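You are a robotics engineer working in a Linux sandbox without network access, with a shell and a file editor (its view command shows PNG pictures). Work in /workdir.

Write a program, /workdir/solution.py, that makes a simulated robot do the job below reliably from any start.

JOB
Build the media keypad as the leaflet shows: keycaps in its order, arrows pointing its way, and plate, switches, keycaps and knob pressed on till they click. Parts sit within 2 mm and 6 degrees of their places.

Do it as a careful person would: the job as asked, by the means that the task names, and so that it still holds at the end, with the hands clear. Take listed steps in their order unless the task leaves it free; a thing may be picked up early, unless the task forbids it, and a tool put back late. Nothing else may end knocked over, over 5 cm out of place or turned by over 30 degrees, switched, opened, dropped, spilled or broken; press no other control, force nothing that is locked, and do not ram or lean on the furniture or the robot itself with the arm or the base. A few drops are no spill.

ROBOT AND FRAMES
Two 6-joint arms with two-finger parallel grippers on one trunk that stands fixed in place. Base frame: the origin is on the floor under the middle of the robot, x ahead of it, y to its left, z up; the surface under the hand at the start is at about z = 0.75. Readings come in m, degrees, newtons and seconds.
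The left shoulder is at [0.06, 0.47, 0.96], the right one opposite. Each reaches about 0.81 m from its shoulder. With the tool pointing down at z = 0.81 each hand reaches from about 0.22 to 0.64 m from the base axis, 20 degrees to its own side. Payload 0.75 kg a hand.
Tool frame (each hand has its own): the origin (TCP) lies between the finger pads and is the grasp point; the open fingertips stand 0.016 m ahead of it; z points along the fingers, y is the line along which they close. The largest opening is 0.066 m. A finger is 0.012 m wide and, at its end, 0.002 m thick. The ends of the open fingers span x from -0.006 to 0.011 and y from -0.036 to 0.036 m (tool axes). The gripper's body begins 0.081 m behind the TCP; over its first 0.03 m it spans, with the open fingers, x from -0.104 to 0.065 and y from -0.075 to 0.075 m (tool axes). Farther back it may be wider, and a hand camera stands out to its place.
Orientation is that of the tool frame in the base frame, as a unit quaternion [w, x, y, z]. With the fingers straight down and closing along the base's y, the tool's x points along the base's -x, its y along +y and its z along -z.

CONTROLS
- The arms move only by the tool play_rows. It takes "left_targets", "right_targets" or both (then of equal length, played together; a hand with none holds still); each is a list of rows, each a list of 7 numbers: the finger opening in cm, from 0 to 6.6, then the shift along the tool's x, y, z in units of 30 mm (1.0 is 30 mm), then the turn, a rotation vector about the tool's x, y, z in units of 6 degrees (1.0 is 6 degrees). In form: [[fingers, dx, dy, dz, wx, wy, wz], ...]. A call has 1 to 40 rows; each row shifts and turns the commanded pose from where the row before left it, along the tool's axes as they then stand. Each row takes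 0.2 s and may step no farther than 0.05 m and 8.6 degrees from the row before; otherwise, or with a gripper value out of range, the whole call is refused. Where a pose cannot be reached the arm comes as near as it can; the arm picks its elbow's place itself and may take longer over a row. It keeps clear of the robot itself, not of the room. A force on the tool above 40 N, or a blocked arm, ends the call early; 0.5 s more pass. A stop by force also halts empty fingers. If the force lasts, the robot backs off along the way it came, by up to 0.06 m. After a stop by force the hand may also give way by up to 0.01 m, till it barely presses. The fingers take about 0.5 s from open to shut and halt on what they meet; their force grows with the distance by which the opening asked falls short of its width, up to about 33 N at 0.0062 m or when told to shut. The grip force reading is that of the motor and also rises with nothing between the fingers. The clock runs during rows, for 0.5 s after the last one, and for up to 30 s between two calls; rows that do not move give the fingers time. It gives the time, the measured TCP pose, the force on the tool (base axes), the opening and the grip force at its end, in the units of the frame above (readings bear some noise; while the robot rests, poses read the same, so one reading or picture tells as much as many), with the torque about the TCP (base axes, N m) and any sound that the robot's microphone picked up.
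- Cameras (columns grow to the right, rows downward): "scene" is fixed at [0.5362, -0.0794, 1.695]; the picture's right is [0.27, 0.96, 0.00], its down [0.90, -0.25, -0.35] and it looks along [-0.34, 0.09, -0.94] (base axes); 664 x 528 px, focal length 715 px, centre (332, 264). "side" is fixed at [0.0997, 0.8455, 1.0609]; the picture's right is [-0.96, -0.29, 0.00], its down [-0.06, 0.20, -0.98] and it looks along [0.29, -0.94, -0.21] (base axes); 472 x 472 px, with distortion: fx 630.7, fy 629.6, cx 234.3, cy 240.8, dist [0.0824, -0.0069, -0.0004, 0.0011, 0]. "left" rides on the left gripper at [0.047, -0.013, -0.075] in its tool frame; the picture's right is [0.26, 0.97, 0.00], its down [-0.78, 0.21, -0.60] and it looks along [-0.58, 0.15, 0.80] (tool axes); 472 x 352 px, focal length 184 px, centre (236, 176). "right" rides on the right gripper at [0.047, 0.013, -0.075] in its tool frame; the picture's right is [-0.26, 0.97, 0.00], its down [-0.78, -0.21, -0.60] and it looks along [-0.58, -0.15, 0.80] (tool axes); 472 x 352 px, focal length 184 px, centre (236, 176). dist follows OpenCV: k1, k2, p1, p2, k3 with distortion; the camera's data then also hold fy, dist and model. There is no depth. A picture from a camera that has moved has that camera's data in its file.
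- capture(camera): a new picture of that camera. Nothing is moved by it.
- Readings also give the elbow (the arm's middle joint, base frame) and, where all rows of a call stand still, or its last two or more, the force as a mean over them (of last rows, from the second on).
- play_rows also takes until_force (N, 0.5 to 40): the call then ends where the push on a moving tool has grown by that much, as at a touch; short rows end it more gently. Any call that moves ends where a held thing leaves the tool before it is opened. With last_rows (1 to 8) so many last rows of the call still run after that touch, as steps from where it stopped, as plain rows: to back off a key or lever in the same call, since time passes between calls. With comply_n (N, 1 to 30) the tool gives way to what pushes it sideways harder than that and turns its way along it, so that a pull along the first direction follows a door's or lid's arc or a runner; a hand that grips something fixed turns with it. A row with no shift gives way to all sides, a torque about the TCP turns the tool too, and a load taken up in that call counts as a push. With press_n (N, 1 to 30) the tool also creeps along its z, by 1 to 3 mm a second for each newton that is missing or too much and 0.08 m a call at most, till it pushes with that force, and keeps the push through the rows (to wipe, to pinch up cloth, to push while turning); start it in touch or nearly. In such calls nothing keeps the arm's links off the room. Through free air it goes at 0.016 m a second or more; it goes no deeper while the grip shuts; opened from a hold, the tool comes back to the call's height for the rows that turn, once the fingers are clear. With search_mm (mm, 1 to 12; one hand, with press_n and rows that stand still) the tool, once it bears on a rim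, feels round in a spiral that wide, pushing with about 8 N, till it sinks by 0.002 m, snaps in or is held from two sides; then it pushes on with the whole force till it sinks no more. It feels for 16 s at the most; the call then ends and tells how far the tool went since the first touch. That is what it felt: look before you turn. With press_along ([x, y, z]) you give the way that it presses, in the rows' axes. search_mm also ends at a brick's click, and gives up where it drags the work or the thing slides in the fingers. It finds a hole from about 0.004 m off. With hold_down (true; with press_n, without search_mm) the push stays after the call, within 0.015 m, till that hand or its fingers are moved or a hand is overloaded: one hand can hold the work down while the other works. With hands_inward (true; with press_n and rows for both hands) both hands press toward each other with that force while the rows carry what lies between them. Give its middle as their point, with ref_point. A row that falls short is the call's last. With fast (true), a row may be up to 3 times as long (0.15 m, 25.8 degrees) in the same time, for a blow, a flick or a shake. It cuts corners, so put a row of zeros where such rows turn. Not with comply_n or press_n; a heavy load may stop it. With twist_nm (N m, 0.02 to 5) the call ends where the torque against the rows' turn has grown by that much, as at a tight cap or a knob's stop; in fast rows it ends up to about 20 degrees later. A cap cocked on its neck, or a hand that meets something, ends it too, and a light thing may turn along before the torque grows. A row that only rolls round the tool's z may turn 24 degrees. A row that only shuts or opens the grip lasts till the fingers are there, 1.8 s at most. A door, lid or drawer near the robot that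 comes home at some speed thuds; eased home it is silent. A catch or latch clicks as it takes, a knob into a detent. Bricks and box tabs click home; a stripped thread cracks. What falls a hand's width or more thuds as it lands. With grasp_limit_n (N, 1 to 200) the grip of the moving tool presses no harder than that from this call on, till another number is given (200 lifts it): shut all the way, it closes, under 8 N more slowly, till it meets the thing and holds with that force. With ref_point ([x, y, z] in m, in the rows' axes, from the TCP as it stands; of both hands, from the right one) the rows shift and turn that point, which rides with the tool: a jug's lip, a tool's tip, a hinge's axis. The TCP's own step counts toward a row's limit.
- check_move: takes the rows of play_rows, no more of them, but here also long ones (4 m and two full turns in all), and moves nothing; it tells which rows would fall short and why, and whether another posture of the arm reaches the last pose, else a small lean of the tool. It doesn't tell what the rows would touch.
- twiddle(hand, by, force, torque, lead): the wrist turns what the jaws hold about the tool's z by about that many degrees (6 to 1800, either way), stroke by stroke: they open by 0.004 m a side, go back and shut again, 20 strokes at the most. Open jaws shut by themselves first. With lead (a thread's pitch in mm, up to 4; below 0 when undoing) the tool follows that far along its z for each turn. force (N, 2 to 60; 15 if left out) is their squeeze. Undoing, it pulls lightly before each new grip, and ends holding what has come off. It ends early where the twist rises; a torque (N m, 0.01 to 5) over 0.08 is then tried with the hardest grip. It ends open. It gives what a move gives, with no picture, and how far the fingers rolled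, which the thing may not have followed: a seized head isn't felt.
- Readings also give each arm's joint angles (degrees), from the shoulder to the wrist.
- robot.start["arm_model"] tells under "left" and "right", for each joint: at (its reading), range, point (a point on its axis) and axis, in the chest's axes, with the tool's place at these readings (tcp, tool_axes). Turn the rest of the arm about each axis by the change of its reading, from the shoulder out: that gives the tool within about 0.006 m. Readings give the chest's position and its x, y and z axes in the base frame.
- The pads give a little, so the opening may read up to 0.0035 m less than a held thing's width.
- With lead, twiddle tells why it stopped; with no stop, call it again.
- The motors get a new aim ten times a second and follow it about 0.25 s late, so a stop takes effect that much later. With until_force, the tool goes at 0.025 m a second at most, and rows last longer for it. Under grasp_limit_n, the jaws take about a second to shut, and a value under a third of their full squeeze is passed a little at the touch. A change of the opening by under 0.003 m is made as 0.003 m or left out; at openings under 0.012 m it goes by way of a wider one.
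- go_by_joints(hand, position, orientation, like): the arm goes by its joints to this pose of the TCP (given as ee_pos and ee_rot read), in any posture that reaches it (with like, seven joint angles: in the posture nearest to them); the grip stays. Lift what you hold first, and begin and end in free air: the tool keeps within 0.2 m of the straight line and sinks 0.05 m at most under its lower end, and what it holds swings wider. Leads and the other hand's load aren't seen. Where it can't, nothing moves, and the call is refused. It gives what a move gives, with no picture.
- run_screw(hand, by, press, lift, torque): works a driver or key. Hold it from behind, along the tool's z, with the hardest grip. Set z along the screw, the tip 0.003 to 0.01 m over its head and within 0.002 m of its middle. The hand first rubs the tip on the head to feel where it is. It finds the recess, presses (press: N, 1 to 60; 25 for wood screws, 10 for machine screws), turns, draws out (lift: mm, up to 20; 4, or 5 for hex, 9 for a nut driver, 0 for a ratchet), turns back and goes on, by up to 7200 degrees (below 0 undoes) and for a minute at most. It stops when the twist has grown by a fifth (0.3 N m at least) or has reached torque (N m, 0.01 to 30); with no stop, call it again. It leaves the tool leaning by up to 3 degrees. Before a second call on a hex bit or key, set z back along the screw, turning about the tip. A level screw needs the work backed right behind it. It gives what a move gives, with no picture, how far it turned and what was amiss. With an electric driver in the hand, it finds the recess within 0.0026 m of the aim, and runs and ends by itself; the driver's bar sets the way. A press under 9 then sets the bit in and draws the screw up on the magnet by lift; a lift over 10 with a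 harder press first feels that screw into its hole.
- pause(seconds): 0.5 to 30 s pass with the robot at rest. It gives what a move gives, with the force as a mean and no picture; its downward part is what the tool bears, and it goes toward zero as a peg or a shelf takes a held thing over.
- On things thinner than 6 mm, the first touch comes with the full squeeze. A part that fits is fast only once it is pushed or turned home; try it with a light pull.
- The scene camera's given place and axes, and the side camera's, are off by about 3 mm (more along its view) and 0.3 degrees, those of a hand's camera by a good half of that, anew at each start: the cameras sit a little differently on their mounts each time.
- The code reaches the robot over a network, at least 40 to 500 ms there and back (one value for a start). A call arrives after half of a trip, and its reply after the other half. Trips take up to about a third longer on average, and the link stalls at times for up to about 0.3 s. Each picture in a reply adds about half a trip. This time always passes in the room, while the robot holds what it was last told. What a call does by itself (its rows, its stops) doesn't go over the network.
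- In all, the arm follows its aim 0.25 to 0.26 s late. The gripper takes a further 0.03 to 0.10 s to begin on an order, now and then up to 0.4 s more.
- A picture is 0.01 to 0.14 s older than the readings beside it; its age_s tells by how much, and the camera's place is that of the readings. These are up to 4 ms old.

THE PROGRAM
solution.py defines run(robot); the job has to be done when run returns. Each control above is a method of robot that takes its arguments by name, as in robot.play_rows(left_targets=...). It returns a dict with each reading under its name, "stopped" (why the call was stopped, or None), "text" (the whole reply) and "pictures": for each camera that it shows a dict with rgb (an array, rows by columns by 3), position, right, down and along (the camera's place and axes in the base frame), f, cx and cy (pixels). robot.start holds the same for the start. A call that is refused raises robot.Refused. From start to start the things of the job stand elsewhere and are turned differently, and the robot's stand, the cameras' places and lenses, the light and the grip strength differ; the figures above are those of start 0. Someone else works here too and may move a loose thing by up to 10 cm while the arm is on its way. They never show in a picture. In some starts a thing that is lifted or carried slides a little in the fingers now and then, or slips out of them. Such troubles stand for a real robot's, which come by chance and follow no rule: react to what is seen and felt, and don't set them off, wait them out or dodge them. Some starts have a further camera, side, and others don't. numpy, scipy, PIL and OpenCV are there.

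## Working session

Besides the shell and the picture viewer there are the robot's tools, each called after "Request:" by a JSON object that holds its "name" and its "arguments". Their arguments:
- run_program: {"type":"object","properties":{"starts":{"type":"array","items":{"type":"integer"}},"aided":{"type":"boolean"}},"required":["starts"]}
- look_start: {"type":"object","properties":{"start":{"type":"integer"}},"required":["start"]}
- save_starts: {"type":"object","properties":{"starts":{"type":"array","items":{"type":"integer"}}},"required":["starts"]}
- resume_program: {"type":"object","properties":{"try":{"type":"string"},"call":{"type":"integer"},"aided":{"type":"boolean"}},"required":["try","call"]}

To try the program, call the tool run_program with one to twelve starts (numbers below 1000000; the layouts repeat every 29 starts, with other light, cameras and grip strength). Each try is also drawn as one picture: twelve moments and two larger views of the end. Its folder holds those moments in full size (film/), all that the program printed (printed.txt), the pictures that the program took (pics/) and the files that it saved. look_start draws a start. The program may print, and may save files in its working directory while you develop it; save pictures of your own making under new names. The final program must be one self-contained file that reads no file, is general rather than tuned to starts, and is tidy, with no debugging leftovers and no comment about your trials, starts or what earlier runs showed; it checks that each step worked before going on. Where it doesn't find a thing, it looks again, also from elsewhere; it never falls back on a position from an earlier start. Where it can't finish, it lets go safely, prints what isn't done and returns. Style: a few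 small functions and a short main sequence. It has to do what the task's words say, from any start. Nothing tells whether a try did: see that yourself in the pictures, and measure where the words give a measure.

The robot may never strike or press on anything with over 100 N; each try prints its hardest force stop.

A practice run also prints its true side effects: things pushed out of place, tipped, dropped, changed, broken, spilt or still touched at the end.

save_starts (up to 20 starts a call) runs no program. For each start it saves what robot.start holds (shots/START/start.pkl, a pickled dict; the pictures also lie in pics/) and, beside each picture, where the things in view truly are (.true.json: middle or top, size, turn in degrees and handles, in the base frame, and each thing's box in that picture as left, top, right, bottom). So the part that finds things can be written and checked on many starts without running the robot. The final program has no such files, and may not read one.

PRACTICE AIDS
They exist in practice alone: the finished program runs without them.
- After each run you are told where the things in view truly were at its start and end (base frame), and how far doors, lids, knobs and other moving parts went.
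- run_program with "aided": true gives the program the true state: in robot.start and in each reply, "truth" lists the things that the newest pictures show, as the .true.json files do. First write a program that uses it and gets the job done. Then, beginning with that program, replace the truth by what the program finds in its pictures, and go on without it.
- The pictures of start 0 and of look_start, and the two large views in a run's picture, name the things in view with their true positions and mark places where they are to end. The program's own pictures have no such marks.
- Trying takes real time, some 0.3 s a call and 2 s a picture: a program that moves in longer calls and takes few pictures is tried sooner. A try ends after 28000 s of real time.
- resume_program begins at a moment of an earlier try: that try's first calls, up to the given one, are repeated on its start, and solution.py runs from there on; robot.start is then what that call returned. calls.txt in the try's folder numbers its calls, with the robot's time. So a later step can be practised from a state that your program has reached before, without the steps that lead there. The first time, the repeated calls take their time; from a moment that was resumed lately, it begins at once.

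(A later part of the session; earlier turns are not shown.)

Request:
{"name": "run_program", "arguments": {"starts": [522,551,580,609,638,667,696,725], "aided": true}}

```text
start 522: the program ran to its end; ended at 212 s after 154 calls; force stops 0; side effects: none; picture: runs/105_start522/film.png
truly, at the start (base frame, m): keypad case middle [0.351, 0.094, 0.774], turned 3.0 degrees; keypad circuit board middle [0.385, 0.255, 0.779], turned -90.0 degrees; switch plate middle [0.295, 0.255, 0.771], turned -90.0 degrees; key switch middle [0.256, -0.157, 0.768], turned -98.0 degrees; key switch middle [0.247, 0.016, 0.768], turned 154.0 degrees; key switch middle [0.226, 0.127, 0.757], turned 175.0 degrees; key switch middle [0.223, -0.247, 0.757], turned 48.0 degrees; key switch middle [0.462, -0.039, 0.757], turned 90.0 degrees; keycap middle [0.415, -0.104, 0.765], turned 30.0 degrees; keycap middle [0.416, -0.053, 0.765], turned -170.0 degrees; keycap middle [0.349, -0.014, 0.765], turned 167.0 degrees; keycap middle [0.436, 0.017, 0.765], turned 20.0 degrees; keycap middle [0.229, -0.044, 0.762], turned -109.0 degrees; knurled knob middle [0.309, -0.234, 0.769], turned -143.0 degrees; project board middle [0.34, 0.06, 0.759], turned -90.0 degrees; leaflet middle [0.568, 0.06, 0.883], turned -90.0 degrees
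truly, at the end (base frame, m): keypad case middle [0.351, 0.094, 0.774], turned 3.0 degrees; keypad circuit board middle [0.351, 0.094, 0.79], turned -177.0 degrees; switch plate middle [0.295, 0.255, 0.771], turned -90.0 degrees; key switch middle [0.256, -0.157, 0.768], turned -98.0 degrees; key switch middle [0.247, 0.016, 0.768], turned 154.0 degrees; key switch middle [0.226, 0.127, 0.757], turned 175.0 degrees; key switch middle [0.223, -0.247, 0.757], turned 48.0 degrees; key switch middle [0.462, -0.039, 0.757], turned 90.0 degrees; keycap middle [0.415, -0.104, 0.765], turned 30.0 degrees; keycap middle [0.416, -0.053, 0.765], turned -170.0 degrees; keycap middle [0.349, -0.014, 0.765], turned 167.0 degrees; keycap middle [0.436, 0.017, 0.765], turned 20.0 degrees; keycap middle [0.212, -0.032, 0.754], turned -114.0 degrees; knurled knob middle [0.309, -0.234, 0.769], turned -143.0 degrees; ruler middle [0.25, 0.538, 0.751], turned -91.0 degrees; steel parts dish middle [0.388, 0.449, 0.771], turned 1.0 degrees
#65 the left arm was stopped: stopped in row 8 (left hand): the held thing left the tool; the commanded pose is now the measured one
#103 the circuit board is not in the left hand as it should be
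CAP [([0.212, -0.032, 0.754], 180)]
end #154

start 551: the program ran to its end; ended at 444 s after 273 calls; force stops 0; side effects: none; picture: runs/105_start551/film.png
truly, at the start (base frame, m): keypad case middle [0.351, 0.094, 0.774], turned 3.0 degrees; keypad circuit board middle [0.385, 0.255, 0.779], turned -90.0 degrees; switch plate middle [0.295, 0.255, 0.771], turned -90.0 degrees; key switch middle [0.256, -0.157, 0.768], turned -98.0 degrees; key switch middle [0.247, 0.016, 0.768], turned 154.0 degrees; key switch middle [0.226, 0.127, 0.757], turned 175.0 degrees; key switch middle [0.223, -0.247, 0.757], turned 48.0 degrees; key switch middle [0.462, -0.039, 0.757], turned 90.0 degrees; keycap middle [0.415, -0.104, 0.765], turned 30.0 degrees; keycap middle [0.416, -0.053, 0.765], turned -170.0 degrees; keycap middle [0.349, -0.014, 0.765], turned 167.0 degrees; keycap middle [0.436, 0.017, 0.765], turned 20.0 degrees; keycap middle [0.229, -0.044, 0.762], turned -109.0 degrees; knurled knob middle [0.309, -0.234, 0.769], turned -143.0 degrees; project board middle [0.34, 0.06, 0.759], turned -90.0 degrees; leaflet middle [0.568, 0.06, 0.883], turned -90.0 degrees
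truly, at the end (base frame, m): keypad case middle [0.351, 0.094, 0.774], turned 3.0 degrees; keypad circuit board middle [0.295, 0.255, 0.784], turned -90.0 degrees; switch plate middle [0.295, 0.255, 0.771], turned -90.0 degrees; key switch middle [0.256, -0.157, 0.768], turned -98.0 degrees; key switch middle [0.247, 0.016, 0.768], turned 154.0 degrees; key switch middle [0.226, 0.127, 0.757], turned 175.0 degrees; key switch middle [0.223, -0.247, 0.757], turned 48.0 degrees; key switch middle [0.462, -0.039, 0.757], turned 90.0 degrees; keycap middle [0.415, -0.104, 0.765], turned 30.0 degrees; keycap middle [0.416, -0.053, 0.765], turned -170.0 degrees; keycap middle [0.349, -0.014, 0.765], turned 167.0 degrees; keycap middle [0.436, 0.017, 0.765], turned 20.0 degrees; keycap middle [0.213, -0.036, 0.754], turned -104.0 degrees; knurled knob middle [0.309, -0.234, 0.769], turned -143.0 degrees; project board middle [0.34, 0.06, 0.759], turned -90.0 degrees; steel parts dish middle [0.388, 0.449, 0.771], turned 1.0 degrees
#53 the case is no longer where it was
#80 the circuit board is no longer where it was
#101 the circuit board is no longer where it was
#125 the circuit board is no longer where it was
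#155 the circuit board is not in the left hand as it should be
#225 the circuit board is no longer where it was
#249 the circuit board is no longer where it was
#273 the circuit board is no longer where it was
GAVE UP the circuit board is no longer where it was
end #273

start 580: the program ran to its end; ended at 113 s after 79 calls; force stops 0; side effects: kp cap red on the floor; picture: runs/105_start580/film.png
truly, at the start (base frame, m): keypad case middle [0.351, 0.094, 0.774], turned 3.0 degrees; keypad circuit board middle [0.385, 0.255, 0.779], turned -90.0 degrees; switch plate middle [0.295, 0.255, 0.771], turned -90.0 degrees; key switch middle [0.256, -0.157, 0.768], turned -98.0 degrees; key switch middle [0.247, 0.016, 0.768], turned 154.0 degrees; key switch middle [0.226, 0.127, 0.757], turned 175.0 degrees; key switch middle [0.223, -0.247, 0.757], turned 48.0 degrees; key switch middle [0.462, -0.039, 0.757], turned 90.0 degrees; keycap middle [0.415, -0.104, 0.765], turned 30.0 degrees; keycap middle [0.416, -0.053, 0.765], turned -170.0 degrees; keycap middle [0.349, -0.014, 0.765], turned 167.0 degrees; keycap middle [0.436, 0.017, 0.765], turned 20.0 degrees; keycap middle [0.229, -0.044, 0.762], turned -109.0 degrees; knurled knob middle [0.309, -0.234, 0.769], turned -143.0 degrees; project board middle [0.34, 0.06, 0.759], turned -90.0 degrees; leaflet middle [0.568, 0.06, 0.883], turned -90.0 degrees
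truly, at the end (base frame, m): keypad case middle [0.351, 0.094, 0.774], turned 3.0 degrees; keypad circuit board middle [0.351, 0.094, 0.79], turned -177.0 degrees; switch plate middle [0.295, 0.255, 0.771], turned -90.0 degrees; key switch middle [0.256, -0.157, 0.768], turned -98.0 degrees; key switch middle [0.247, 0.016, 0.768], turned 154.0 degrees; key switch middle [0.226, 0.127, 0.757], turned 175.0 degrees; key switch middle [0.223, -0.247, 0.757], turned 48.0 degrees; key switch middle [0.462, -0.039, 0.757], turned 90.0 degrees; keycap middle [0.415, -0.104, 0.765], turned 30.0 degrees; keycap middle [0.416, -0.053, 0.765], turned -170.0 degrees; keycap middle [0.349, -0.014, 0.765], turned 167.0 degrees; keycap middle [0.436, 0.017, 0.765], turned 20.0 degrees; knurled knob middle [0.309, -0.234, 0.769], turned -143.0 degrees; ruler middle [0.25, 0.538, 0.751], turned -91.0 degrees; power resistor middle [0.326, 0.64, 0.758], turned -81.0 degrees; steel parts dish middle [0.388, 0.449, 0.771], turned 1.0 degrees
CAP []
end #79

start 609: the program ran to its end; ended at 101 s after 80 calls; force stops 0; side effects: none; picture: runs/105_start609/film.png
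truly, at the start (base frame, m): keypad case middle [0.351, 0.094, 0.774], turned 3.0 degrees; keypad circuit board middle [0.385, 0.255, 0.779], turned -90.0 degrees; switch plate middle [0.295, 0.255, 0.771], turned -90.0 degrees; key switch middle [0.256, -0.157, 0.768], turned -98.0 degrees; key switch middle [0.247, 0.016, 0.768], turned 154.0 degrees; key switch middle [0.226, 0.127, 0.757], turned 175.0 degrees; key switch middle [0.223, -0.247, 0.757], turned 48.0 degrees; key switch middle [0.462, -0.039, 0.757], turned 90.0 degrees; keycap middle [0.415, -0.104, 0.765], turned 30.0 degrees; keycap middle [0.416, -0.053, 0.765], turned -170.0 degrees; keycap middle [0.349, -0.014, 0.765], turned 167.0 degrees; keycap middle [0.436, 0.017, 0.765], turned 20.0 degrees; keycap middle [0.229, -0.044, 0.762], turned -109.0 degrees; knurled knob middle [0.309, -0.234, 0.769], turned -143.0 degrees; project board middle [0.34, 0.06, 0.759], turned -90.0 degrees; leaflet middle [0.568, 0.06, 0.883], turned -90.0 degrees
truly, at the end (base frame, m): keypad case middle [0.351, 0.094, 0.774], turned 3.0 degrees; keypad circuit board middle [0.351, 0.094, 0.79], turned -177.0 degrees; switch plate middle [0.295, 0.255, 0.771], turned -90.0 degrees; key switch middle [0.256, -0.157, 0.768], turned -98.0 degrees; key switch middle [0.247, 0.016, 0.768], turned 154.0 degrees; key switch middle [0.226, 0.127, 0.757], turned 175.0 degrees; key switch middle [0.223, -0.247, 0.757], turned 48.0 degrees; key switch middle [0.462, -0.039, 0.757], turned 90.0 degrees; keycap middle [0.415, -0.104, 0.765], turned 30.0 degrees; keycap middle [0.416, -0.053, 0.765], turned -170.0 degrees; keycap middle [0.349, -0.014, 0.765], turned 167.0 degrees; keycap middle [0.436, 0.017,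 0.765], turned 20.0 degrees; keycap middle [0.229, -0.044, 0.762], turned -109.0 degrees; knurled knob middle [0.309, -0.234, 0.769], turned -143.0 degrees; ruler middle [0.25, 0.538, 0.751], turned -91.0 degrees; steel parts dish middle [0.388, 0.449, 0.771], turned 1.0 degrees
CAP [([0.229, -0.044, 0.762], 47)]
end #80

start 638: the program ran to its end; ended at 116 s after 82 calls; force stops 0; side effects: none; picture: runs/105_start638/film.png
truly, at the start (base frame, m): keypad case middle [0.351, 0.094, 0.774], turned 3.0 degrees; keypad circuit board middle [0.385, 0.255, 0.779], turned -90.0 degrees; switch plate middle [0.295, 0.255, 0.771], turned -90.0 degrees; key switch middle [0.256, -0.157, 0.768], turned -98.0 degrees; key switch middle [0.247, 0.016, 0.768], turned 154.0 degrees; key switch middle [0.226, 0.127, 0.757], turned 175.0 degrees; key switch middle [0.223, -0.247, 0.757], turned 48.0 degrees; key switch middle [0.462, -0.039, 0.757], turned 90.0 degrees; keycap middle [0.415, -0.104, 0.765], turned 30.0 degrees; keycap middle [0.416, -0.053, 0.765], turned -170.0 degrees; keycap middle [0.349, -0.014, 0.765], turned 167.0 degrees; keycap middle [0.436, 0.017, 0.765], turned 20.0 degrees; keycap middle [0.229, -0.044, 0.762], turned -109.0 degrees; knurled knob middle [0.309, -0.234, 0.769], turned -143.0 degrees; project board middle [0.34, 0.06, 0.759], turned -90.0 degrees; leaflet middle [0.568, 0.06, 0.883], turned -90.0 degrees
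truly, at the end (base frame, m): keypad case middle [0.351, 0.094, 0.774], turned 3.0 degrees; keypad circuit board middle [0.351, 0.094, 0.79], turned -177.0 degrees; switch plate middle [0.295, 0.255, 0.771], turned -90.0 degrees; key switch middle [0.256, -0.157, 0.768], turned -98.0 degrees; key switch middle [0.247, 0.016, 0.768], turned 154.0 degrees; key switch middle [0.226, 0.127, 0.757], turned 175.0 degrees; key switch middle [0.223, -0.247, 0.757], turned 48.0 degrees; key switch middle [0.462, -0.039, 0.757], turned 90.0 degrees; keycap middle [0.415, -0.104, 0.765], turned 30.0 degrees; keycap middle [0.416, -0.053, 0.765], turned -170.0 degrees; keycap middle [0.349, -0.014, 0.765], turned 167.0 degrees; keycap middle [0.436, 0.017, 0.765], turned 20.0 degrees; keycap middle [0.229, -0.044, 0.762], turned -109.0 degrees; knurled knob middle [0.309, -0.234, 0.769], turned -143.0 degrees; ruler middle [0.25, 0.538, 0.751], turned -91.0 degrees; steel parts dish middle [0.388, 0.449, 0.771], turned 1.0 degrees
CAP [([0.229, -0.044, 0.762], 47)]
end #82

start 667: the program ran to its end; ended at 104 s after 80 calls; force stops 0; side effects: none; picture: runs/105_start667/film.png
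truly, at the start (base frame, m): keypad case middle [0.351, 0.094, 0.774], turned 3.0 degrees; keypad circuit board middle [0.385, 0.255, 0.779], turned -90.0 degrees; switch plate middle [0.295, 0.255, 0.771], turned -90.0 degrees; key switch middle [0.256, -0.157, 0.768], turned -98.0 degrees; key switch middle [0.247, 0.016, 0.768], turned 154.0 degrees; key switch middle [0.226, 0.127, 0.757], turned 175.0 degrees; key switch middle [0.224, -0.247, 0.757], turned 48.0 degrees; key switch middle [0.462, -0.039, 0.757], turned 90.0 degrees; keycap middle [0.415, -0.104, 0.765], turned 30.0 degrees; keycap middle [0.416, -0.053, 0.765], turned -170.0 degrees; keycap middle [0.349, -0.014, 0.765], turned 167.0 degrees; keycap middle [0.436, 0.017, 0.765], turned 20.0 degrees; keycap middle [0.229, -0.044, 0.762], turned -109.0 degrees; knurled knob middle [0.309, -0.234, 0.769], turned -143.0 degrees; project board middle [0.34, 0.06, 0.759], turned -90.0 degrees; leaflet middle [0.568, 0.06, 0.883], turned -90.0 degrees
truly, at the end (base frame, m): keypad case middle [0.351, 0.094, 0.774], turned 3.0 degrees; keypad circuit board middle [0.351, 0.094, 0.79], turned -177.0 degrees; switch plate middle [0.295, 0.255, 0.771], turned -90.0 degrees; key switch middle [0.256, -0.157, 0.768], turned -98.0 degrees; key switch middle [0.247, 0.016, 0.768], turned 154.0 degrees; key switch middle [0.226, 0.127, 0.757], turned 175.0 degrees; key switch middle [0.224, -0.247, 0.757], turned 48.0 degrees; key switch middle [0.462, -0.039, 0.757], turned 90.0 degrees; keycap middle [0.415, -0.104, 0.765], turned 30.0 degrees; keycap middle [0.416, -0.053, 0.765], turned -170.0 degrees; keycap middle [0.349, -0.014, 0.765], turned 167.0 degrees; keycap middle [0.436, 0.017,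 0.765], turned 20.0 degrees; keycap middle [0.229, -0.044, 0.762], turned -109.0 degrees; knurled knob middle [0.309, -0.234, 0.769], turned -143.0 degrees; ruler middle [0.25, 0.538, 0.751], turned -91.0 degrees; steel parts dish middle [0.388, 0.449, 0.771], turned 1.0 degrees
CAP [([0.229, -0.044, 0.762], 47)]
end #80

start 696: the program ran to its end; ended at 113 s after 81 calls; force stops 0; side effects: none; picture: runs/105_start696/film.png
truly, at the start (base frame, m): keypad case middle [0.351, 0.094, 0.774], turned 3.0 degrees; keypad circuit board middle [0.385, 0.255, 0.779], turned -90.0 degrees; switch plate middle [0.295, 0.255, 0.771], turned -90.0 degrees; key switch middle [0.256, -0.157, 0.768], turned -98.0 degrees; key switch middle [0.247, 0.016, 0.768], turned 154.0 degrees; key switch middle [0.226, 0.127, 0.757], turned 175.0 degrees; key switch middle [0.224, -0.247, 0.757], turned 48.0 degrees; key switch middle [0.462, -0.039, 0.757], turned 90.0 degrees; keycap middle [0.415, -0.104, 0.765], turned 30.0 degrees; keycap middle [0.416, -0.053, 0.765], turned -170.0 degrees; keycap middle [0.349, -0.014, 0.765], turned 167.0 degrees; keycap middle [0.436, 0.017, 0.765], turned 20.0 degrees; keycap middle [0.229, -0.044, 0.762], turned -109.0 degrees; knurled knob middle [0.309, -0.234, 0.769], turned -143.0 degrees; project board middle [0.34, 0.06, 0.759], turned -90.0 degrees; leaflet middle [0.568, 0.06, 0.883], turned -90.0 degrees
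truly, at the end (base frame, m): keypad case middle [0.351, 0.094, 0.774], turned 3.0 degrees; keypad circuit board middle [0.351, 0.094, 0.79], turned -177.0 degrees; switch plate middle [0.295, 0.255, 0.771], turned -90.0 degrees; key switch middle [0.256, -0.157, 0.768], turned -98.0 degrees; key switch middle [0.247, 0.016, 0.768], turned 154.0 degrees; key switch middle [0.226, 0.127, 0.757], turned 175.0 degrees; key switch middle [0.224, -0.247, 0.757], turned 48.0 degrees; key switch middle [0.462, -0.039, 0.757], turned 90.0 degrees; keycap middle [0.415, -0.104, 0.765], turned 30.0 degrees; keycap middle [0.416, -0.053, 0.765], turned -170.0 degrees; keycap middle [0.349, -0.014, 0.765], turned 167.0 degrees; keycap middle [0.436, 0.017, 0.765], turned 20.0 degrees; keycap middle [0.229, -0.044, 0.762], turned -109.0 degrees; knurled knob middle [0.309, -0.234, 0.769], turned -143.0 degrees; ruler middle [0.25, 0.538, 0.751], turned -91.0 degrees; steel parts dish middle [0.388, 0.449, 0.771], turned 1.0 degrees
CAP [([0.229, -0.044, 0.762], 47)]
end #81

start 725: the program ran to its end; ended at 118 s after 85 calls; force stops 0; side effects: none; picture: runs/105_start725/film.png
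truly, at the start (base frame, m): keypad case middle [0.351, 0.094, 0.774], turned 3.0 degrees; keypad circuit board middle [0.385, 0.255, 0.779], turned -90.0 degrees; switch plate middle [0.295, 0.255, 0.771], turned -90.0 degrees; key switch middle [0.256, -0.157, 0.768], turned -98.0 degrees; key switch middle [0.247, 0.016, 0.768], turned 154.0 degrees; key switch middle [0.226, 0.127, 0.757], turned 175.0 degrees; key switch middle [0.223, -0.247, 0.757], turned 48.0 degrees; key switch middle [0.462, -0.039, 0.757], turned 90.0 degrees; keycap middle [0.415, -0.104, 0.765], turned 30.0 degrees; keycap middle [0.416, -0.053, 0.765], turned -170.0 degrees; keycap middle [0.349, -0.014, 0.765], turned 167.0 degrees; keycap middle [0.436, 0.017, 0.765], turned 20.0 degrees; keycap middle [0.229, -0.044, 0.762], turned -109.0 degrees; knurled knob middle [0.309, -0.234, 0.769], turned -143.0 degrees; project board middle [0.34, 0.06, 0.759], turned -90.0 degrees; leaflet middle [0.568, 0.06, 0.883], turned -90.0 degrees
truly, at the end (base frame, m): keypad case middle [0.351, 0.094, 0.774], turned 3.0 degrees; keypad circuit board middle [0.351, 0.094, 0.79], turned -177.0 degrees; switch plate middle [0.295, 0.255, 0.771], turned -90.0 degrees; key switch middle [0.256, -0.157, 0.768], turned -98.0 degrees; key switch middle [0.247, 0.016, 0.768], turned 154.0 degrees; key switch middle [0.226, 0.127, 0.757], turned 175.0 degrees; key switch middle [0.223, -0.247, 0.757], turned 48.0 degrees; key switch middle [0.462, -0.039, 0.757], turned 90.0 degrees; keycap middle [0.415, -0.104, 0.765], turned 30.0 degrees; keycap middle [0.416, -0.053, 0.765], turned -170.0 degrees; keycap middle [0.349, -0.014, 0.765], turned 167.0 degrees; keycap middle [0.436, 0.017,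 0.765], turned 20.0 degrees; keycap middle [0.229, -0.044, 0.762], turned -109.0 degrees; knurled knob middle [0.309, -0.234, 0.769], turned -143.0 degrees; ruler middle [0.25, 0.538, 0.751], turned -91.0 degrees; steel parts dish middle [0.388, 0.449, 0.771], turned 1.0 degrees
CAP [([0.229, -0.044, 0.762], 47)]
end #85
```

```bash
cd /workdir && cp bak/solution_102.py solution.py
```

```text
(no output)
```

```bash
cd /workdir; cmp solution.py bak/solution_102.py && echo same; ls runs | tail -20; ls runs/105_start551; wc -l runs/105_start551/*.txt
```

```text
same
103_start1037
103_start1038
103_start1039
103_start1040
103_start1041
103_start1042
103_start1043
103_start1044
103_start1045
103_start1046
103_start1047
104_start1044
105_start522
105_start551
105_start580
105_start609
105_start638
105_start667
105_start696
105_start725
calls.txt
ck121.pkl
ck145.pkl
ck176.pkl
ck245.pkl
ck269.pkl
ck50.pkl
ck73.pkl
ck97.pkl
film
film.png
out.txt
pics
pics.pkl
printed.txt
solution.py
  273 runs/105_start551/calls.txt
  168 runs/105_start551/out.txt
   10 runs/105_start551/printed.txt
  451 total
```

```bash
cd /workdir; cut -c1-220 runs/105_start551/out.txt | head -150
```

```text
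 > get_ready #0 t0 
  > calibrate #6 t17 right 
  > calibrate #30 t45 left 
 > fit_circuit_board #50 t64 
  > back_on_stands #50 t64  circuit board
  > put_on_pins #50 t64  circuit board case 5.800
   > take_big #50 t64  circuit board case
    > choose_big_grasp #50 t64  circuit board False 0
    < choose_big_grasp 0.771 0 [-3.5 0.0 12.5 -180.0 0.0 0.0] 40 [ 0.  0. -0.]
    > measure_big #50 t64  case
     measure_big pic1 q0.21 [-3.3 1.3 1.6 -0.0 0.0 0.5]
     measure_big pic1 q0.22 [3.3 -1.3 1.6 0.0 -0.0 0.5]
     TROUBLE the case is no longer where it was
 > recover #53 t69 
  > free_hands #53 t69 
  > find_big #55 t71  case
   > survey #55 t71 
   < survey 
  > survey #69 t100 
  < survey 
 > fit_circuit_board #73 t106 
  > back_on_stands #73 t106  circuit board
  > put_on_pins #73 t106  circuit board case 5.800
   > take_big #73 t106  circuit board case
    > choose_big_grasp #73 t106  circuit board False 0
    < choose_big_grasp 0.529 1 [-3.5 0.0 12.5 -180.0 0.0 0.0] 40 [ 0.  0. -0.]
    > measure_big #73 t106  case
     measure_big pic6 q0.35 [1.0 -0.0 -0.3 0.0 -0.1 -0.1]
     measure_big pic6 q0.35 [-1.0 0.0 -0.3 -0.0 0.1 -0.1]
    > measure_big #77 t111  circuit board
     measure_big pic7 q0.43 [4.8 1.2 -2.0 0.1 -0.1 -0.1]
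     measure_big pic7 q0.55 [7.6 -1.3 -1.2 -0.1 -0.1 -0.1]
     TROUBLE the circuit board is no longer where it was
 > recover #80 t113 
  > free_hands #80 t113 
  > find_big #82 t116  circuit board
   > survey #82 t116 
   < survey 
  > survey #93 t142 
  < survey 
 > fit_circuit_board #97 t149 
  > back_on_stands #97 t149  circuit board
   > take_big #97 t149  circuit board
    > choose_big_grasp #97 t149  circuit board True 0
    < choose_big_grasp 17.433 0 [52.0 -0.7 19.0 122.0 122.0 -10.7] 12 [0.1 0.  0. ]
    > measure_big #97 t149  circuit board
     measure_big pic11 q0.30 [-0.9 -0.2 -0.9 -0.2 -0.6 -0.1]
     measure_big pic11 q0.45 [0.2 0.4 -1.5 0.2 -0.7 -0.1]
     TROUBLE the circuit board is no longer where it was
 > recover #101 t154 
  > free_hands #101 t154 
  > find_big #103 t156  circuit board
   > survey #103 t156 
   < survey 
  > survey #117 t190 
  < survey 
 > fit_circuit_board #121 t196 
  > back_on_stands #121 t196  circuit board
   > take_big #121 t196  circuit board
    > choose_big_grasp #121 t196  circuit board True 0
    < choose_big_grasp 17.432 0 [52.0 -0.7 19.0 122.0 122.0 -10.7] 12 [0.1 0.  0. ]
    > measure_big #121 t196  circuit board
     measure_big pic16 q0.34 [-6.1 0.0 0.0 -0.3 -0.2 -0.3]
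     measure_big pic16 q0.45 [-0.0 0.3 -1.0 0.3 -0.6 -0.3]
     TROUBLE the circuit board is no longer where it was
 > recover #125 t201 
  > free_hands #125 t201 
  > find_big #127 t204  circuit board
   > survey #127 t204 
   < survey 
  > survey #141 t238 
  < survey 
 > fit_circuit_board #145 t245 
  > back_on_stands #145 t245  circuit board
   > take_big #145 t245  circuit board
    > choose_big_grasp #145 t245  circuit board True 0
    < choose_big_grasp 1.595 0 [52.0 -3.5 18.6 127.3 127.3 -0.0] 12 [0.1 0.  0. ]
    > measure_big #145 t245  circuit board
     measure_big pic21 q0.36 [7.5 -0.8 -0.6 0.2 -0.8 0.2]
     measure_big pic21 q0.40 [5.7 0.9 -0.1 -0.1 0.6 0.1]
    settle 1 [-0.2 -0.6 -0.7 -0.1 0.1 0.0]
    slide [-0.8 -1.5 -1.0 0.1 -0.4 -0.1] F [-1.9 -0.5  6.6]
    width 0.0
    TROUBLE the circuit board is not in the left hand as it should be
 > recover #155 t257 
  > free_hands #155 t257 
  > find_big #158 t260  circuit board
   > survey #158 t260 
   < survey 
  > survey #172 t290 
  < survey 
 > fit_circuit_board #176 t297 
  > back_on_stands #176 t297  circuit board
   > take_big #176 t297  circuit board
    > choose_big_grasp #176 t297  circuit board True 0
    < choose_big_grasp 0.153 0 [52.0 3.5 18.6 -127.3 127.3 0.0] 12 [0.1 0.  0. ]
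    > measure_big #176 t297  circuit board
     measure_big pic26 q0.64 [-4.7 -0.2 1.6 -0.0 -1.4 -0.3]
     measure_big pic26 q0.42 [-1.2 0.1 0.9 -0.1 0.7 -0.1]
    settle 2 [-0.4 -0.2 -0.3 0.1 -0.1 0.0]
    slide [-1.0 0.2 -0.3 -0.1 0.0 0.1] F [1.2 0.5 3.8]
    width 0.0109
   < take_big [382.2 262.1 769.0 0.0 0.0 -89.8]
   > lay_down #188 t311  circuit board
    measure_held_big pic27 q0.65 [-0.3 0.2 0.3 -0.1 0.1 0.0]
    > lower #192 t314 left 6
     settle 1 [-0.3 0.3 0.3 -0.0 -0.2 -0.1]
     slide [0.6 1.2 1.4 -0.4 0.4 -0.1] F [-4.5  3.6  3.5]
     slide [0.9 0.8 -0.6 -0.3 0.5 -0.2] F [-4.1  3.2  6.4]
    < lower -0.372
  > put_on_pins #197 t321  circuit board case 5.800
   > take_big #197 t321  circuit board case
    > choose_big_grasp #197 t321  circuit board False 0
    < choose_big_grasp 0.515 0 [3.5 0.0 12.5 0.0 180.0 0.0] 40 [ 0.  0. -0.]
    > measure_big #197 t321  case
     measure_big pic28 q0.34 [0.3 0.1 -0.1 0.0 0.0 0.2]
     measure_big pic28 q0.34 [-0.3 -0.1 -0.1 -0.0 -0.0 0.2]
    > measure_big #200 t325  circuit board
     measure_big pic29 q0.57 [-0.1 -0.9 -1.0 -0.1 -0.0 -0.2]
     measure_big pic29 q0.46 [0.1 0.9 -1.4 0.1 0.2 -0.3]
    settle 1 [0.8 0.1 0.4 0.3 0.3 0.0]
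    slide [0.5 0.7 0.3 0.3 0.4 0.0] F [0.  0.7 4.1]
    width 0.0388
   < take_big [291.6 262.4 781.6 0.3 0.8 -89.8]
   > lay_down #210 t336  circuit board 5.800
    measure_held_big pic30 q0.63 [0.7 0.1 -0.1 0.1 -0.1 -0.1]
    > lower #214 t339 left 5.800
     settle 4 [-0.4 0.1 -1.1 -0.1 -0.1 0.1]
     slide [-0.3 0.4 0.2 -0.0 -0.2 0.0] F [ 1.2 -1.1  3.8]
     slide [-0.5 0.5 -0.1 -0.0 -0.2 0.0] F [ 1.  -0.1  3.8]
    < lower -0.870
   > measure_big #222 t350  circuit board
    measure_big pic31 q0.30 [0.2 1.0 -2.8 0.0 -0.3 0.1]
    measure_big pic31 q0.31 [-0.2 2.1 -1.3 0.1 0.8 -0.1]
    TROUBLE the circuit board is no longer where it was
 > recover #225 t353 
  > free_hands #225 t353 
  > find_big #227 t355  circuit board
   > survey #227 t355 
   < survey 
  > survey #241 t386 
  < survey 
 > fit_circuit_board #245 t393 
  > back_on_stands #245 t393  circuit board
   > take_big #245 t393  circuit board
    > choose_big_grasp #245 t393  circuit board True 0
    < choose_big_grasp 99.491 0 [52.0 -3.5 18.6 127.3 127.3 -0.0] 12 [0.1 0.  0. ]
    > measure_big #245 t393  circuit board
     measure_big pic36 q0.42 [-4.6 0.1 1.1 -0.3 0.3 -0.0]
     measure_big pic36 q0.60 [-1.5 -0.1 1.1 0.4 -0.5 -0.0]
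```

View /workdir/runs/105_start551/film.png

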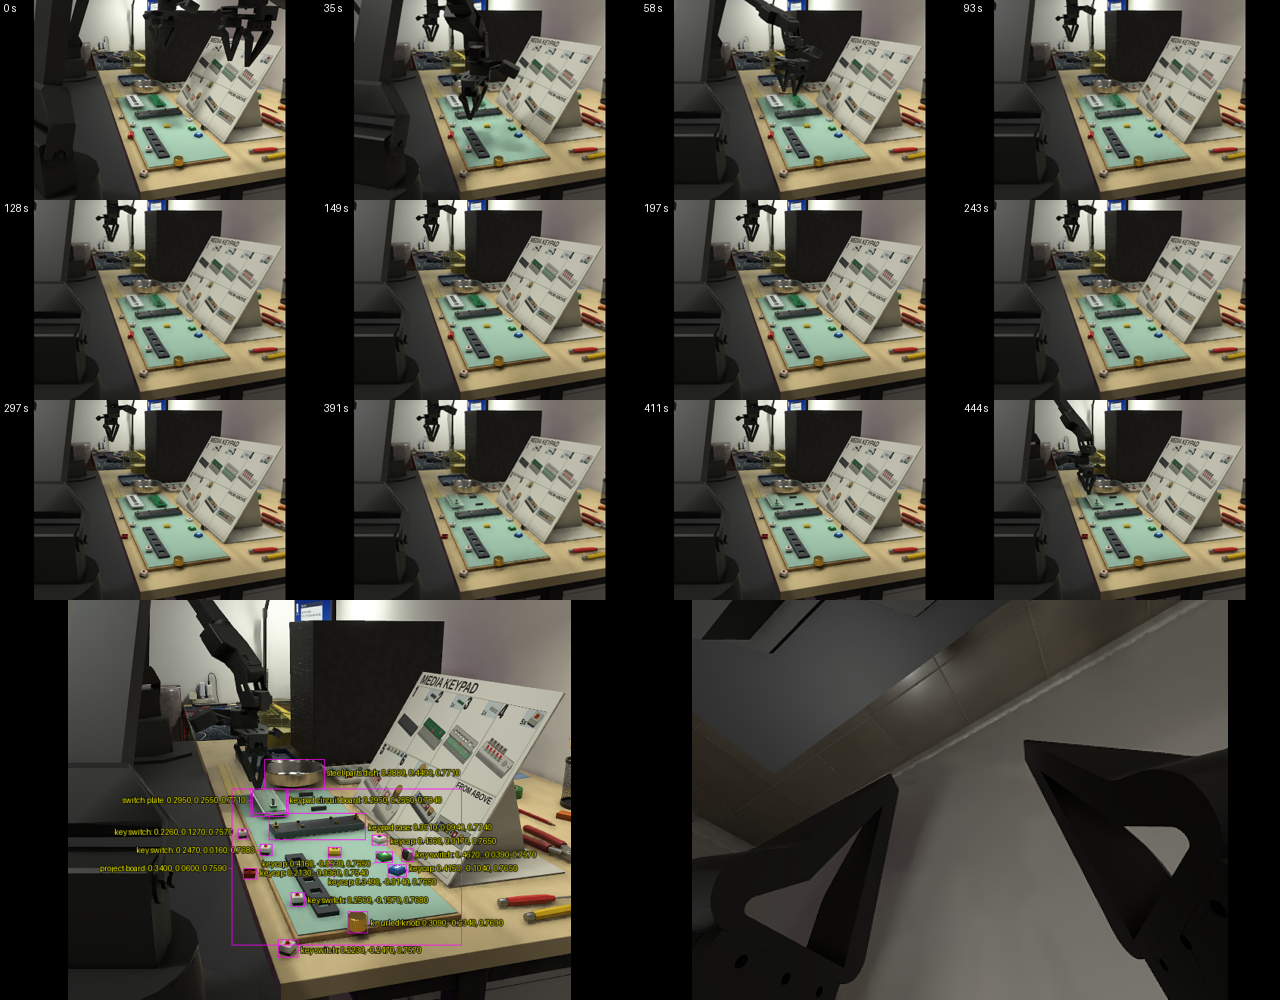

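```bash
cd /workdir; cat runs/105_start551/printed.txt | cut -c1-400; ls runs/105_start551/pics | head -80; tail -20 runs/105_start551/out.txt | cut -c1-200; sed -n 1,175p src/l_build.py
```

```text
#53 the case is no longer where it was
#80 the circuit board is no longer where it was
#101 the circuit board is no longer where it was
#125 the circuit board is no longer where it was
#155 the circuit board is not in the left hand as it should be
#225 the circuit board is no longer where it was
#249 the circuit board is no longer where it was
#273 the circuit board is no longer where it was
GAVE UP the circuit board is no longer where it was
end #273
000_left.json
000_left.png
000_right.json
000_right.png
000_scene.json
000_scene.png
000_side.json
000_side.png
006_scene.json
006_scene.png
010_right.json
010_right.png
012_right.json
012_right.png
015_right.json
015_right.png
017_right.json
017_right.png
019_right.json
019_right.png
022_right.json
022_right.png
024_right.json
024_right.png
026_right.json
026_right.png
029_right.json
029_right.png
031_right.json
031_right.png
039_left.json
039_left.png
041_left.json
041_left.png
043_left.json
043_left.png
046_left.json
046_left.png
048_left.json
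048_left.png
050_left.json
050_left.png
053_left.json
053_left.png
055_left.json
055_left.png
057_left.json
057_left.png
060_left.json
060_left.png
063_left.json
063_left.png
075_scene.json
075_scene.png
080_left.json
080_left.png
084_left.json
084_left.png
089_scene.json
089_scene.png
093_left.json
093_left.png
097_left.json
097_left.png
108_scene.json
108_scene.png
113_left.json
113_left.png
118_scene.json
118_scene.png
122_left.json
122_left.png
133_scene.json
133_scene.png
138_left.json
138_left.png
142_left.json
142_left.png
146_scene.json
146_scene.png
     measure_big pic36 q0.42 [-4.6 0.1 1.1 -0.3 0.3 -0.0]
     measure_big pic36 q0.60 [-1.5 -0.1 1.1 0.4 -0.5 -0.0]
     TROUBLE the circuit board is no longer where it was
 > recover #249 t397 
  > free_hands #249 t397 
  > find_big #251 t400  circuit board
   > survey #251 t400 
   < survey 
  > survey #265 t430 
  < survey 
 > fit_circuit_board #269 t437 
  > back_on_stands #269 t437  circuit board
   > take_big #269 t437  circuit board
    > choose_big_grasp #269 t437  circuit board True 0
    < choose_big_grasp 44.626 0 [52.0 3.5 18.6 -127.3 127.3 0.0] 12 [0.1 0.  0. ]
    > measure_big #269 t437  circuit board
     measure_big pic41 q0.32 [0.3 0.5 -1.6 -0.2 0.4 -0.0]
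     measure_big pic41 q0.48 [-1.5 -0.8 0.4 0.2 -0.0 -0.0]
     TROUBLE the circuit board is no longer where it was
 end #273 t444 cpu 111 pics 42
# ---------------------------------------------------------------- moving the long parts

CIRCUIT_SEAT, PLATE_SEAT, PLATE_REST, PIN_TOP = 19.2, 20.6, 21.5, 25
KEY_TWINS = shift(KEY_X[:, None, None] * MM * X) @ HALF_TURNS @ shift(-KEY_X[2] * MM * X)     # moves that lay key on key
ASIDE = np.array([(0, 0)] * 5 + [(size * x, size * y) for size in (0.8, 1.6) for x, y in ((1, 0), (-1, 0), (0, 1), (0, -1))]) * MM


def lower(arm, goal, entry):
    """Lowers the held part, which meets its counterpart `entry` mm above the goal; gives how many mm above it stays."""
    arm.settle(raised(goal, entry + 2.5), -Z)
    for height in np.linspace(entry - 2, -1, 2 if entry < 8 else 4):
        arm.slide(raised(goal, height), 1.5 * MM)
        above = (arm.pose - goal)[2, 3] / MM
        if above > height + 5:
            break
    return above


def look_along(bench, part, tool, height):
    """A picture of the whole length of a long part, with the hand turned as `tool` is if that can be."""
    arm, level = bench.use(bench.left), flat(*carry(part.pose, np.median(part.edges[:, 2]) * Z), yaw_of(part.pose))
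    offsets, faults = np.array([[-38, 25], [-18, 40], [2, 10]]), np.array([[0, 8], [4, 10], [8, 16]])     # along it and across
    poses = np.array([level @ QUARTER_TURNS[i] @ gripping(height, x=x[i % 2]) for x in offsets for i in range(4)])
    arm.grip, relief = 62 * MM, bench.relief()
    costs = effort(arm, poses, relief, arm.grip) - 20 * poses[:, :3, 0] @ tool[:3, 0] + np.tile(faults, 2).ravel()
    if costs.min() == np.inf:
        raise Trouble(f"the left hand cannot get over the {part.name}")
    travel(arm, poses[np.argmin(costs)], relief)
    return arm.look()


def measure_big(bench, part, tool):
    view = look_along(bench, part, tool, 30)
    (pose, quality), (_, reversed_quality) = [locate(view, part.edges, guess, (3, 3, 1, 0.3, 0.6, 1)) for guess in part.pose @ HALF_TURNS]
    if quality < max(0.3, reversed_quality - 0.08):
        part.lost = True
        raise Trouble(f"the {part.name} is no longer where it was")
    part.pose = pose


def fit_leaning(bench, part, guess, eye):
    """Looks closely at a part whose height and tilt a view from afar left open; gives how well it fits, and its pose."""
    part.pose, ray = guess, eye - guess[:3, 3]
    view = look_along(bench, part, guess, 50)
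    height, roll, pitch = np.mgrid[-5:26:5, -15:16:15, -12:13:4].reshape(3, -1)
    guesses = shift(np.outer(height, ray / ray[2] * MM)) @ guess @ turn(np.c_[roll, pitch, 0 * roll] * DEG) @ HALF_TURNS[:, None]
    for _ in range(2):
        fits = [refine([view], part.edges, each, (2, 2, 2, 5, 2, 1.5)) for each in guesses.reshape(-1, 4, 4)]
        pose, quality = max(fits, key=lambda fit: fit[1])
        guesses = pose @ KEY_TWINS
    return quality + 0.3 * part.painted(view, part.paint_in(view, bench.board), pose), pose


def find_big(bench, part):
    """Finds a long part that fell or was moved: roughly from afar, then with the hand camera."""
    fits = [(0, part.pose)]
    for view in overviews(bench, [bench.left]):
        for guess in bench.spot_big(view, part):
            with suppress(Trouble):
                fits.append(fit_leaning(bench, part, guess, view.pose[:3, 3]))
            score, part.pose = max(fits, key=lambda fit: fit[0])
            if score > 0.8 - 0.05 * len(fits):
                part.lost = False
                return
    raise Trouble(f"the {part.name} is not to be found")


def measure_held_big(arm):
    """Brings the pose of the held long part up to date; it may have swung about the fingertips."""
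    arm.check_hold()
    view, fits = arm.look(), []
    for swing in (0, -6, 6, -12, 12, -18, 18, -25, 25):
        guess = arm.pose @ shift(FINGERTIP) @ about(Y, swing * DEG) @ shift(-FINGERTIP) @ arm.held
        pose, quality = locate(view, arm.part.edges, guess, (2.5, 1, 1.5, 1, 2, 1))
        fits.append((quality - 0.05 * bool(swing), pose))
        if quality > 0.45:
            break
    arm.held = inv(arm.pose) @ max(fits, key=lambda fit: fit[0])[1]


def lay_down(bench, part, place, entry=6):
    """Lays the held long part on the place, trying again a little aside where it catches."""
    arm = bench.left
    travel(arm, raised(place @ inv(arm.held), 25), bench.relief(without=part))
    for aside in ASIDE:
        arm.slide(raised(place @ inv(arm.held), entry + 7))
        measure_held_big(arm)
        goal = place @ shift([*aside, 0]) @ inv(arm.held)
        if lower(arm, goal, entry) < entry / 2 + 0.5:
            break
    arm.release()
    part.pose, part.lost = place, False
    arm.slide(backed(goal, 35))


def choose_big_grasp(bench, part, places, by_handle, off_middle):
    """The least cost of taking a long part to one of the places; that place's number; the grasp, its width and middle."""
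    arm, steps = bench.left, np.arange(-2, 3)
    x, width, hold = part.handle if by_handle else (0, part.width, part.hold)
    if by_handle:
        grasps = shift(x * MM * X) @ QUARTER_TURNS[1::2] @ gripping(hold, 10 * steps[:, None] * DEG)
    else:
        grasps = HALF_TURNS @ shift(15 * steps[:, None, None] * MM * X) @ gripping(hold)
    grasps = grasps.reshape(-1, 4, 4)
    costs = effort(arm, raised(part.pose @ grasps, 5), bench.relief(without=part), (width + 12) * MM).clip(0, 99)
    costs += strain(arm, part.pose @ grasps) + (np.repeat(steps, 2) - off_middle * np.sign(-grasps[:, 0, 0])) ** 2
    costs = costs + strain(arm, places[:, None] @ grasps)
    place, grasp = np.unravel_index(np.argmin(costs), costs.shape)
    return costs.min(), place, grasps[grasp], width, np.array([x, 0, hold + 2]) * MM


def lift_big(bench, part, grasp, width, middle):
    arm = bench.left
    measure_big(bench, part, part.pose @ grasp)
    arm.grip, goal = (width + 12) * MM, part.pose @ grasp
    arm.shunned.append(goal)
    travel(arm, backed(goal, APPROACH), bench.relief())
    arm.slide(backed(goal, 16))
    arm.settle(backed(goal, 10), goal[:3, 2], MM)
    arm.slide(goal, 3 * MM)
    part.lost = True
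    arm.take(part, part.pose, width, middle)
    arm.slide(raised(arm.pose, 40))


def take_big(bench, part, places, base=None, by_handle=(False,), off_middle=0):
    """Lifts a long part for the handiest of these places, which lie on the part `base` if one is given; gives that place."""
    frame = lambda: base.pose if base else np.eye(4)
    options = [choose_big_grasp(bench, part, frame() @ places, way, off_middle) for way in by_handle]
    cost, number, grasp, width, middle = min(options, key=lambda option: option[0])
    if cost == np.inf:
        part.lost = True
        raise Trouble(f"the left hand cannot get at the {part.name}")
    if base:
        measure_big(bench, base, base.pose @ places[number] @ grasp)
    lift_big(bench, part, grasp, width, middle)
    return frame() @ places[number]


def too_far(bench, poses):
    """By how many mm the keypad at these poses would lie beyond where the left hand works well."""
    return np.maximum(gap(carry(poses, at_height(oblong(110, 1), 0)), bench.left.shoulder).max(-1) / MM - 520, 0)


def mat_places(bench, part, relief):
    """Places for a long part on the mat, the one under it first, and what each costs for being cramped."""
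    x, y, yaw = np.mgrid[-200:100:8, -70:71:8, 0:180:15].reshape(3, -1)
    places = bench.board @ shift(np.c_[x, y, 0 * x] * MM) @ about(Z, yaw * DEG)
    places = np.vstack([[flat(*part.pose[:2, 3], MAT_Z, yaw_of(part.pose))], places])
    body = carry(places, at_height(np.vstack([along_outline(oblong(160, y), 8) for y in (1, 24, 46)]), 1))
    room = relief.room(body)
    costs = 16 * np.exp(-room / 3)
    costs[1:] += 999 * ((room < 2) | (off_board(bench.board, body).max(1) > 0))[1:]
    return places, costs


def handy_places(bench, elsewhere=False):
    """A clear place for the keypad within good reach, either way round, and as near as may be to where it is."""
    places, costs = mat_places(bench, bench.keypad, bench.relief(without=None if elsewhere else bench.keypad))
    costs += too_far(bench, places) / 5 + gap(places[:, :3, 3], places[0, :3, 3]) / (50 * MM)
    return places[np.argmin(costs)] @ HALF_TURNS


def draw_keypad_near(bench):
    keypad = bench.keypad
    if too_far(bench, keypad.pose) > 40:
        places = handy_places(bench)
        if too_far(bench, places[0]) < too_far(bench, keypad.pose) - 10:
            lay_down(bench, keypad, take_big(bench, keypad, places))


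def tip_off(bench, off_middle, elsewhere):
    """Tilts the keypad to both sides, low over the mat, so that whatever lies loose on it slides off."""
    arm, keypad = bench.left, bench.keypad
    place = take_big(bench, keypad, handy_places(bench, elsewhere), off_middle=off_middle)
```

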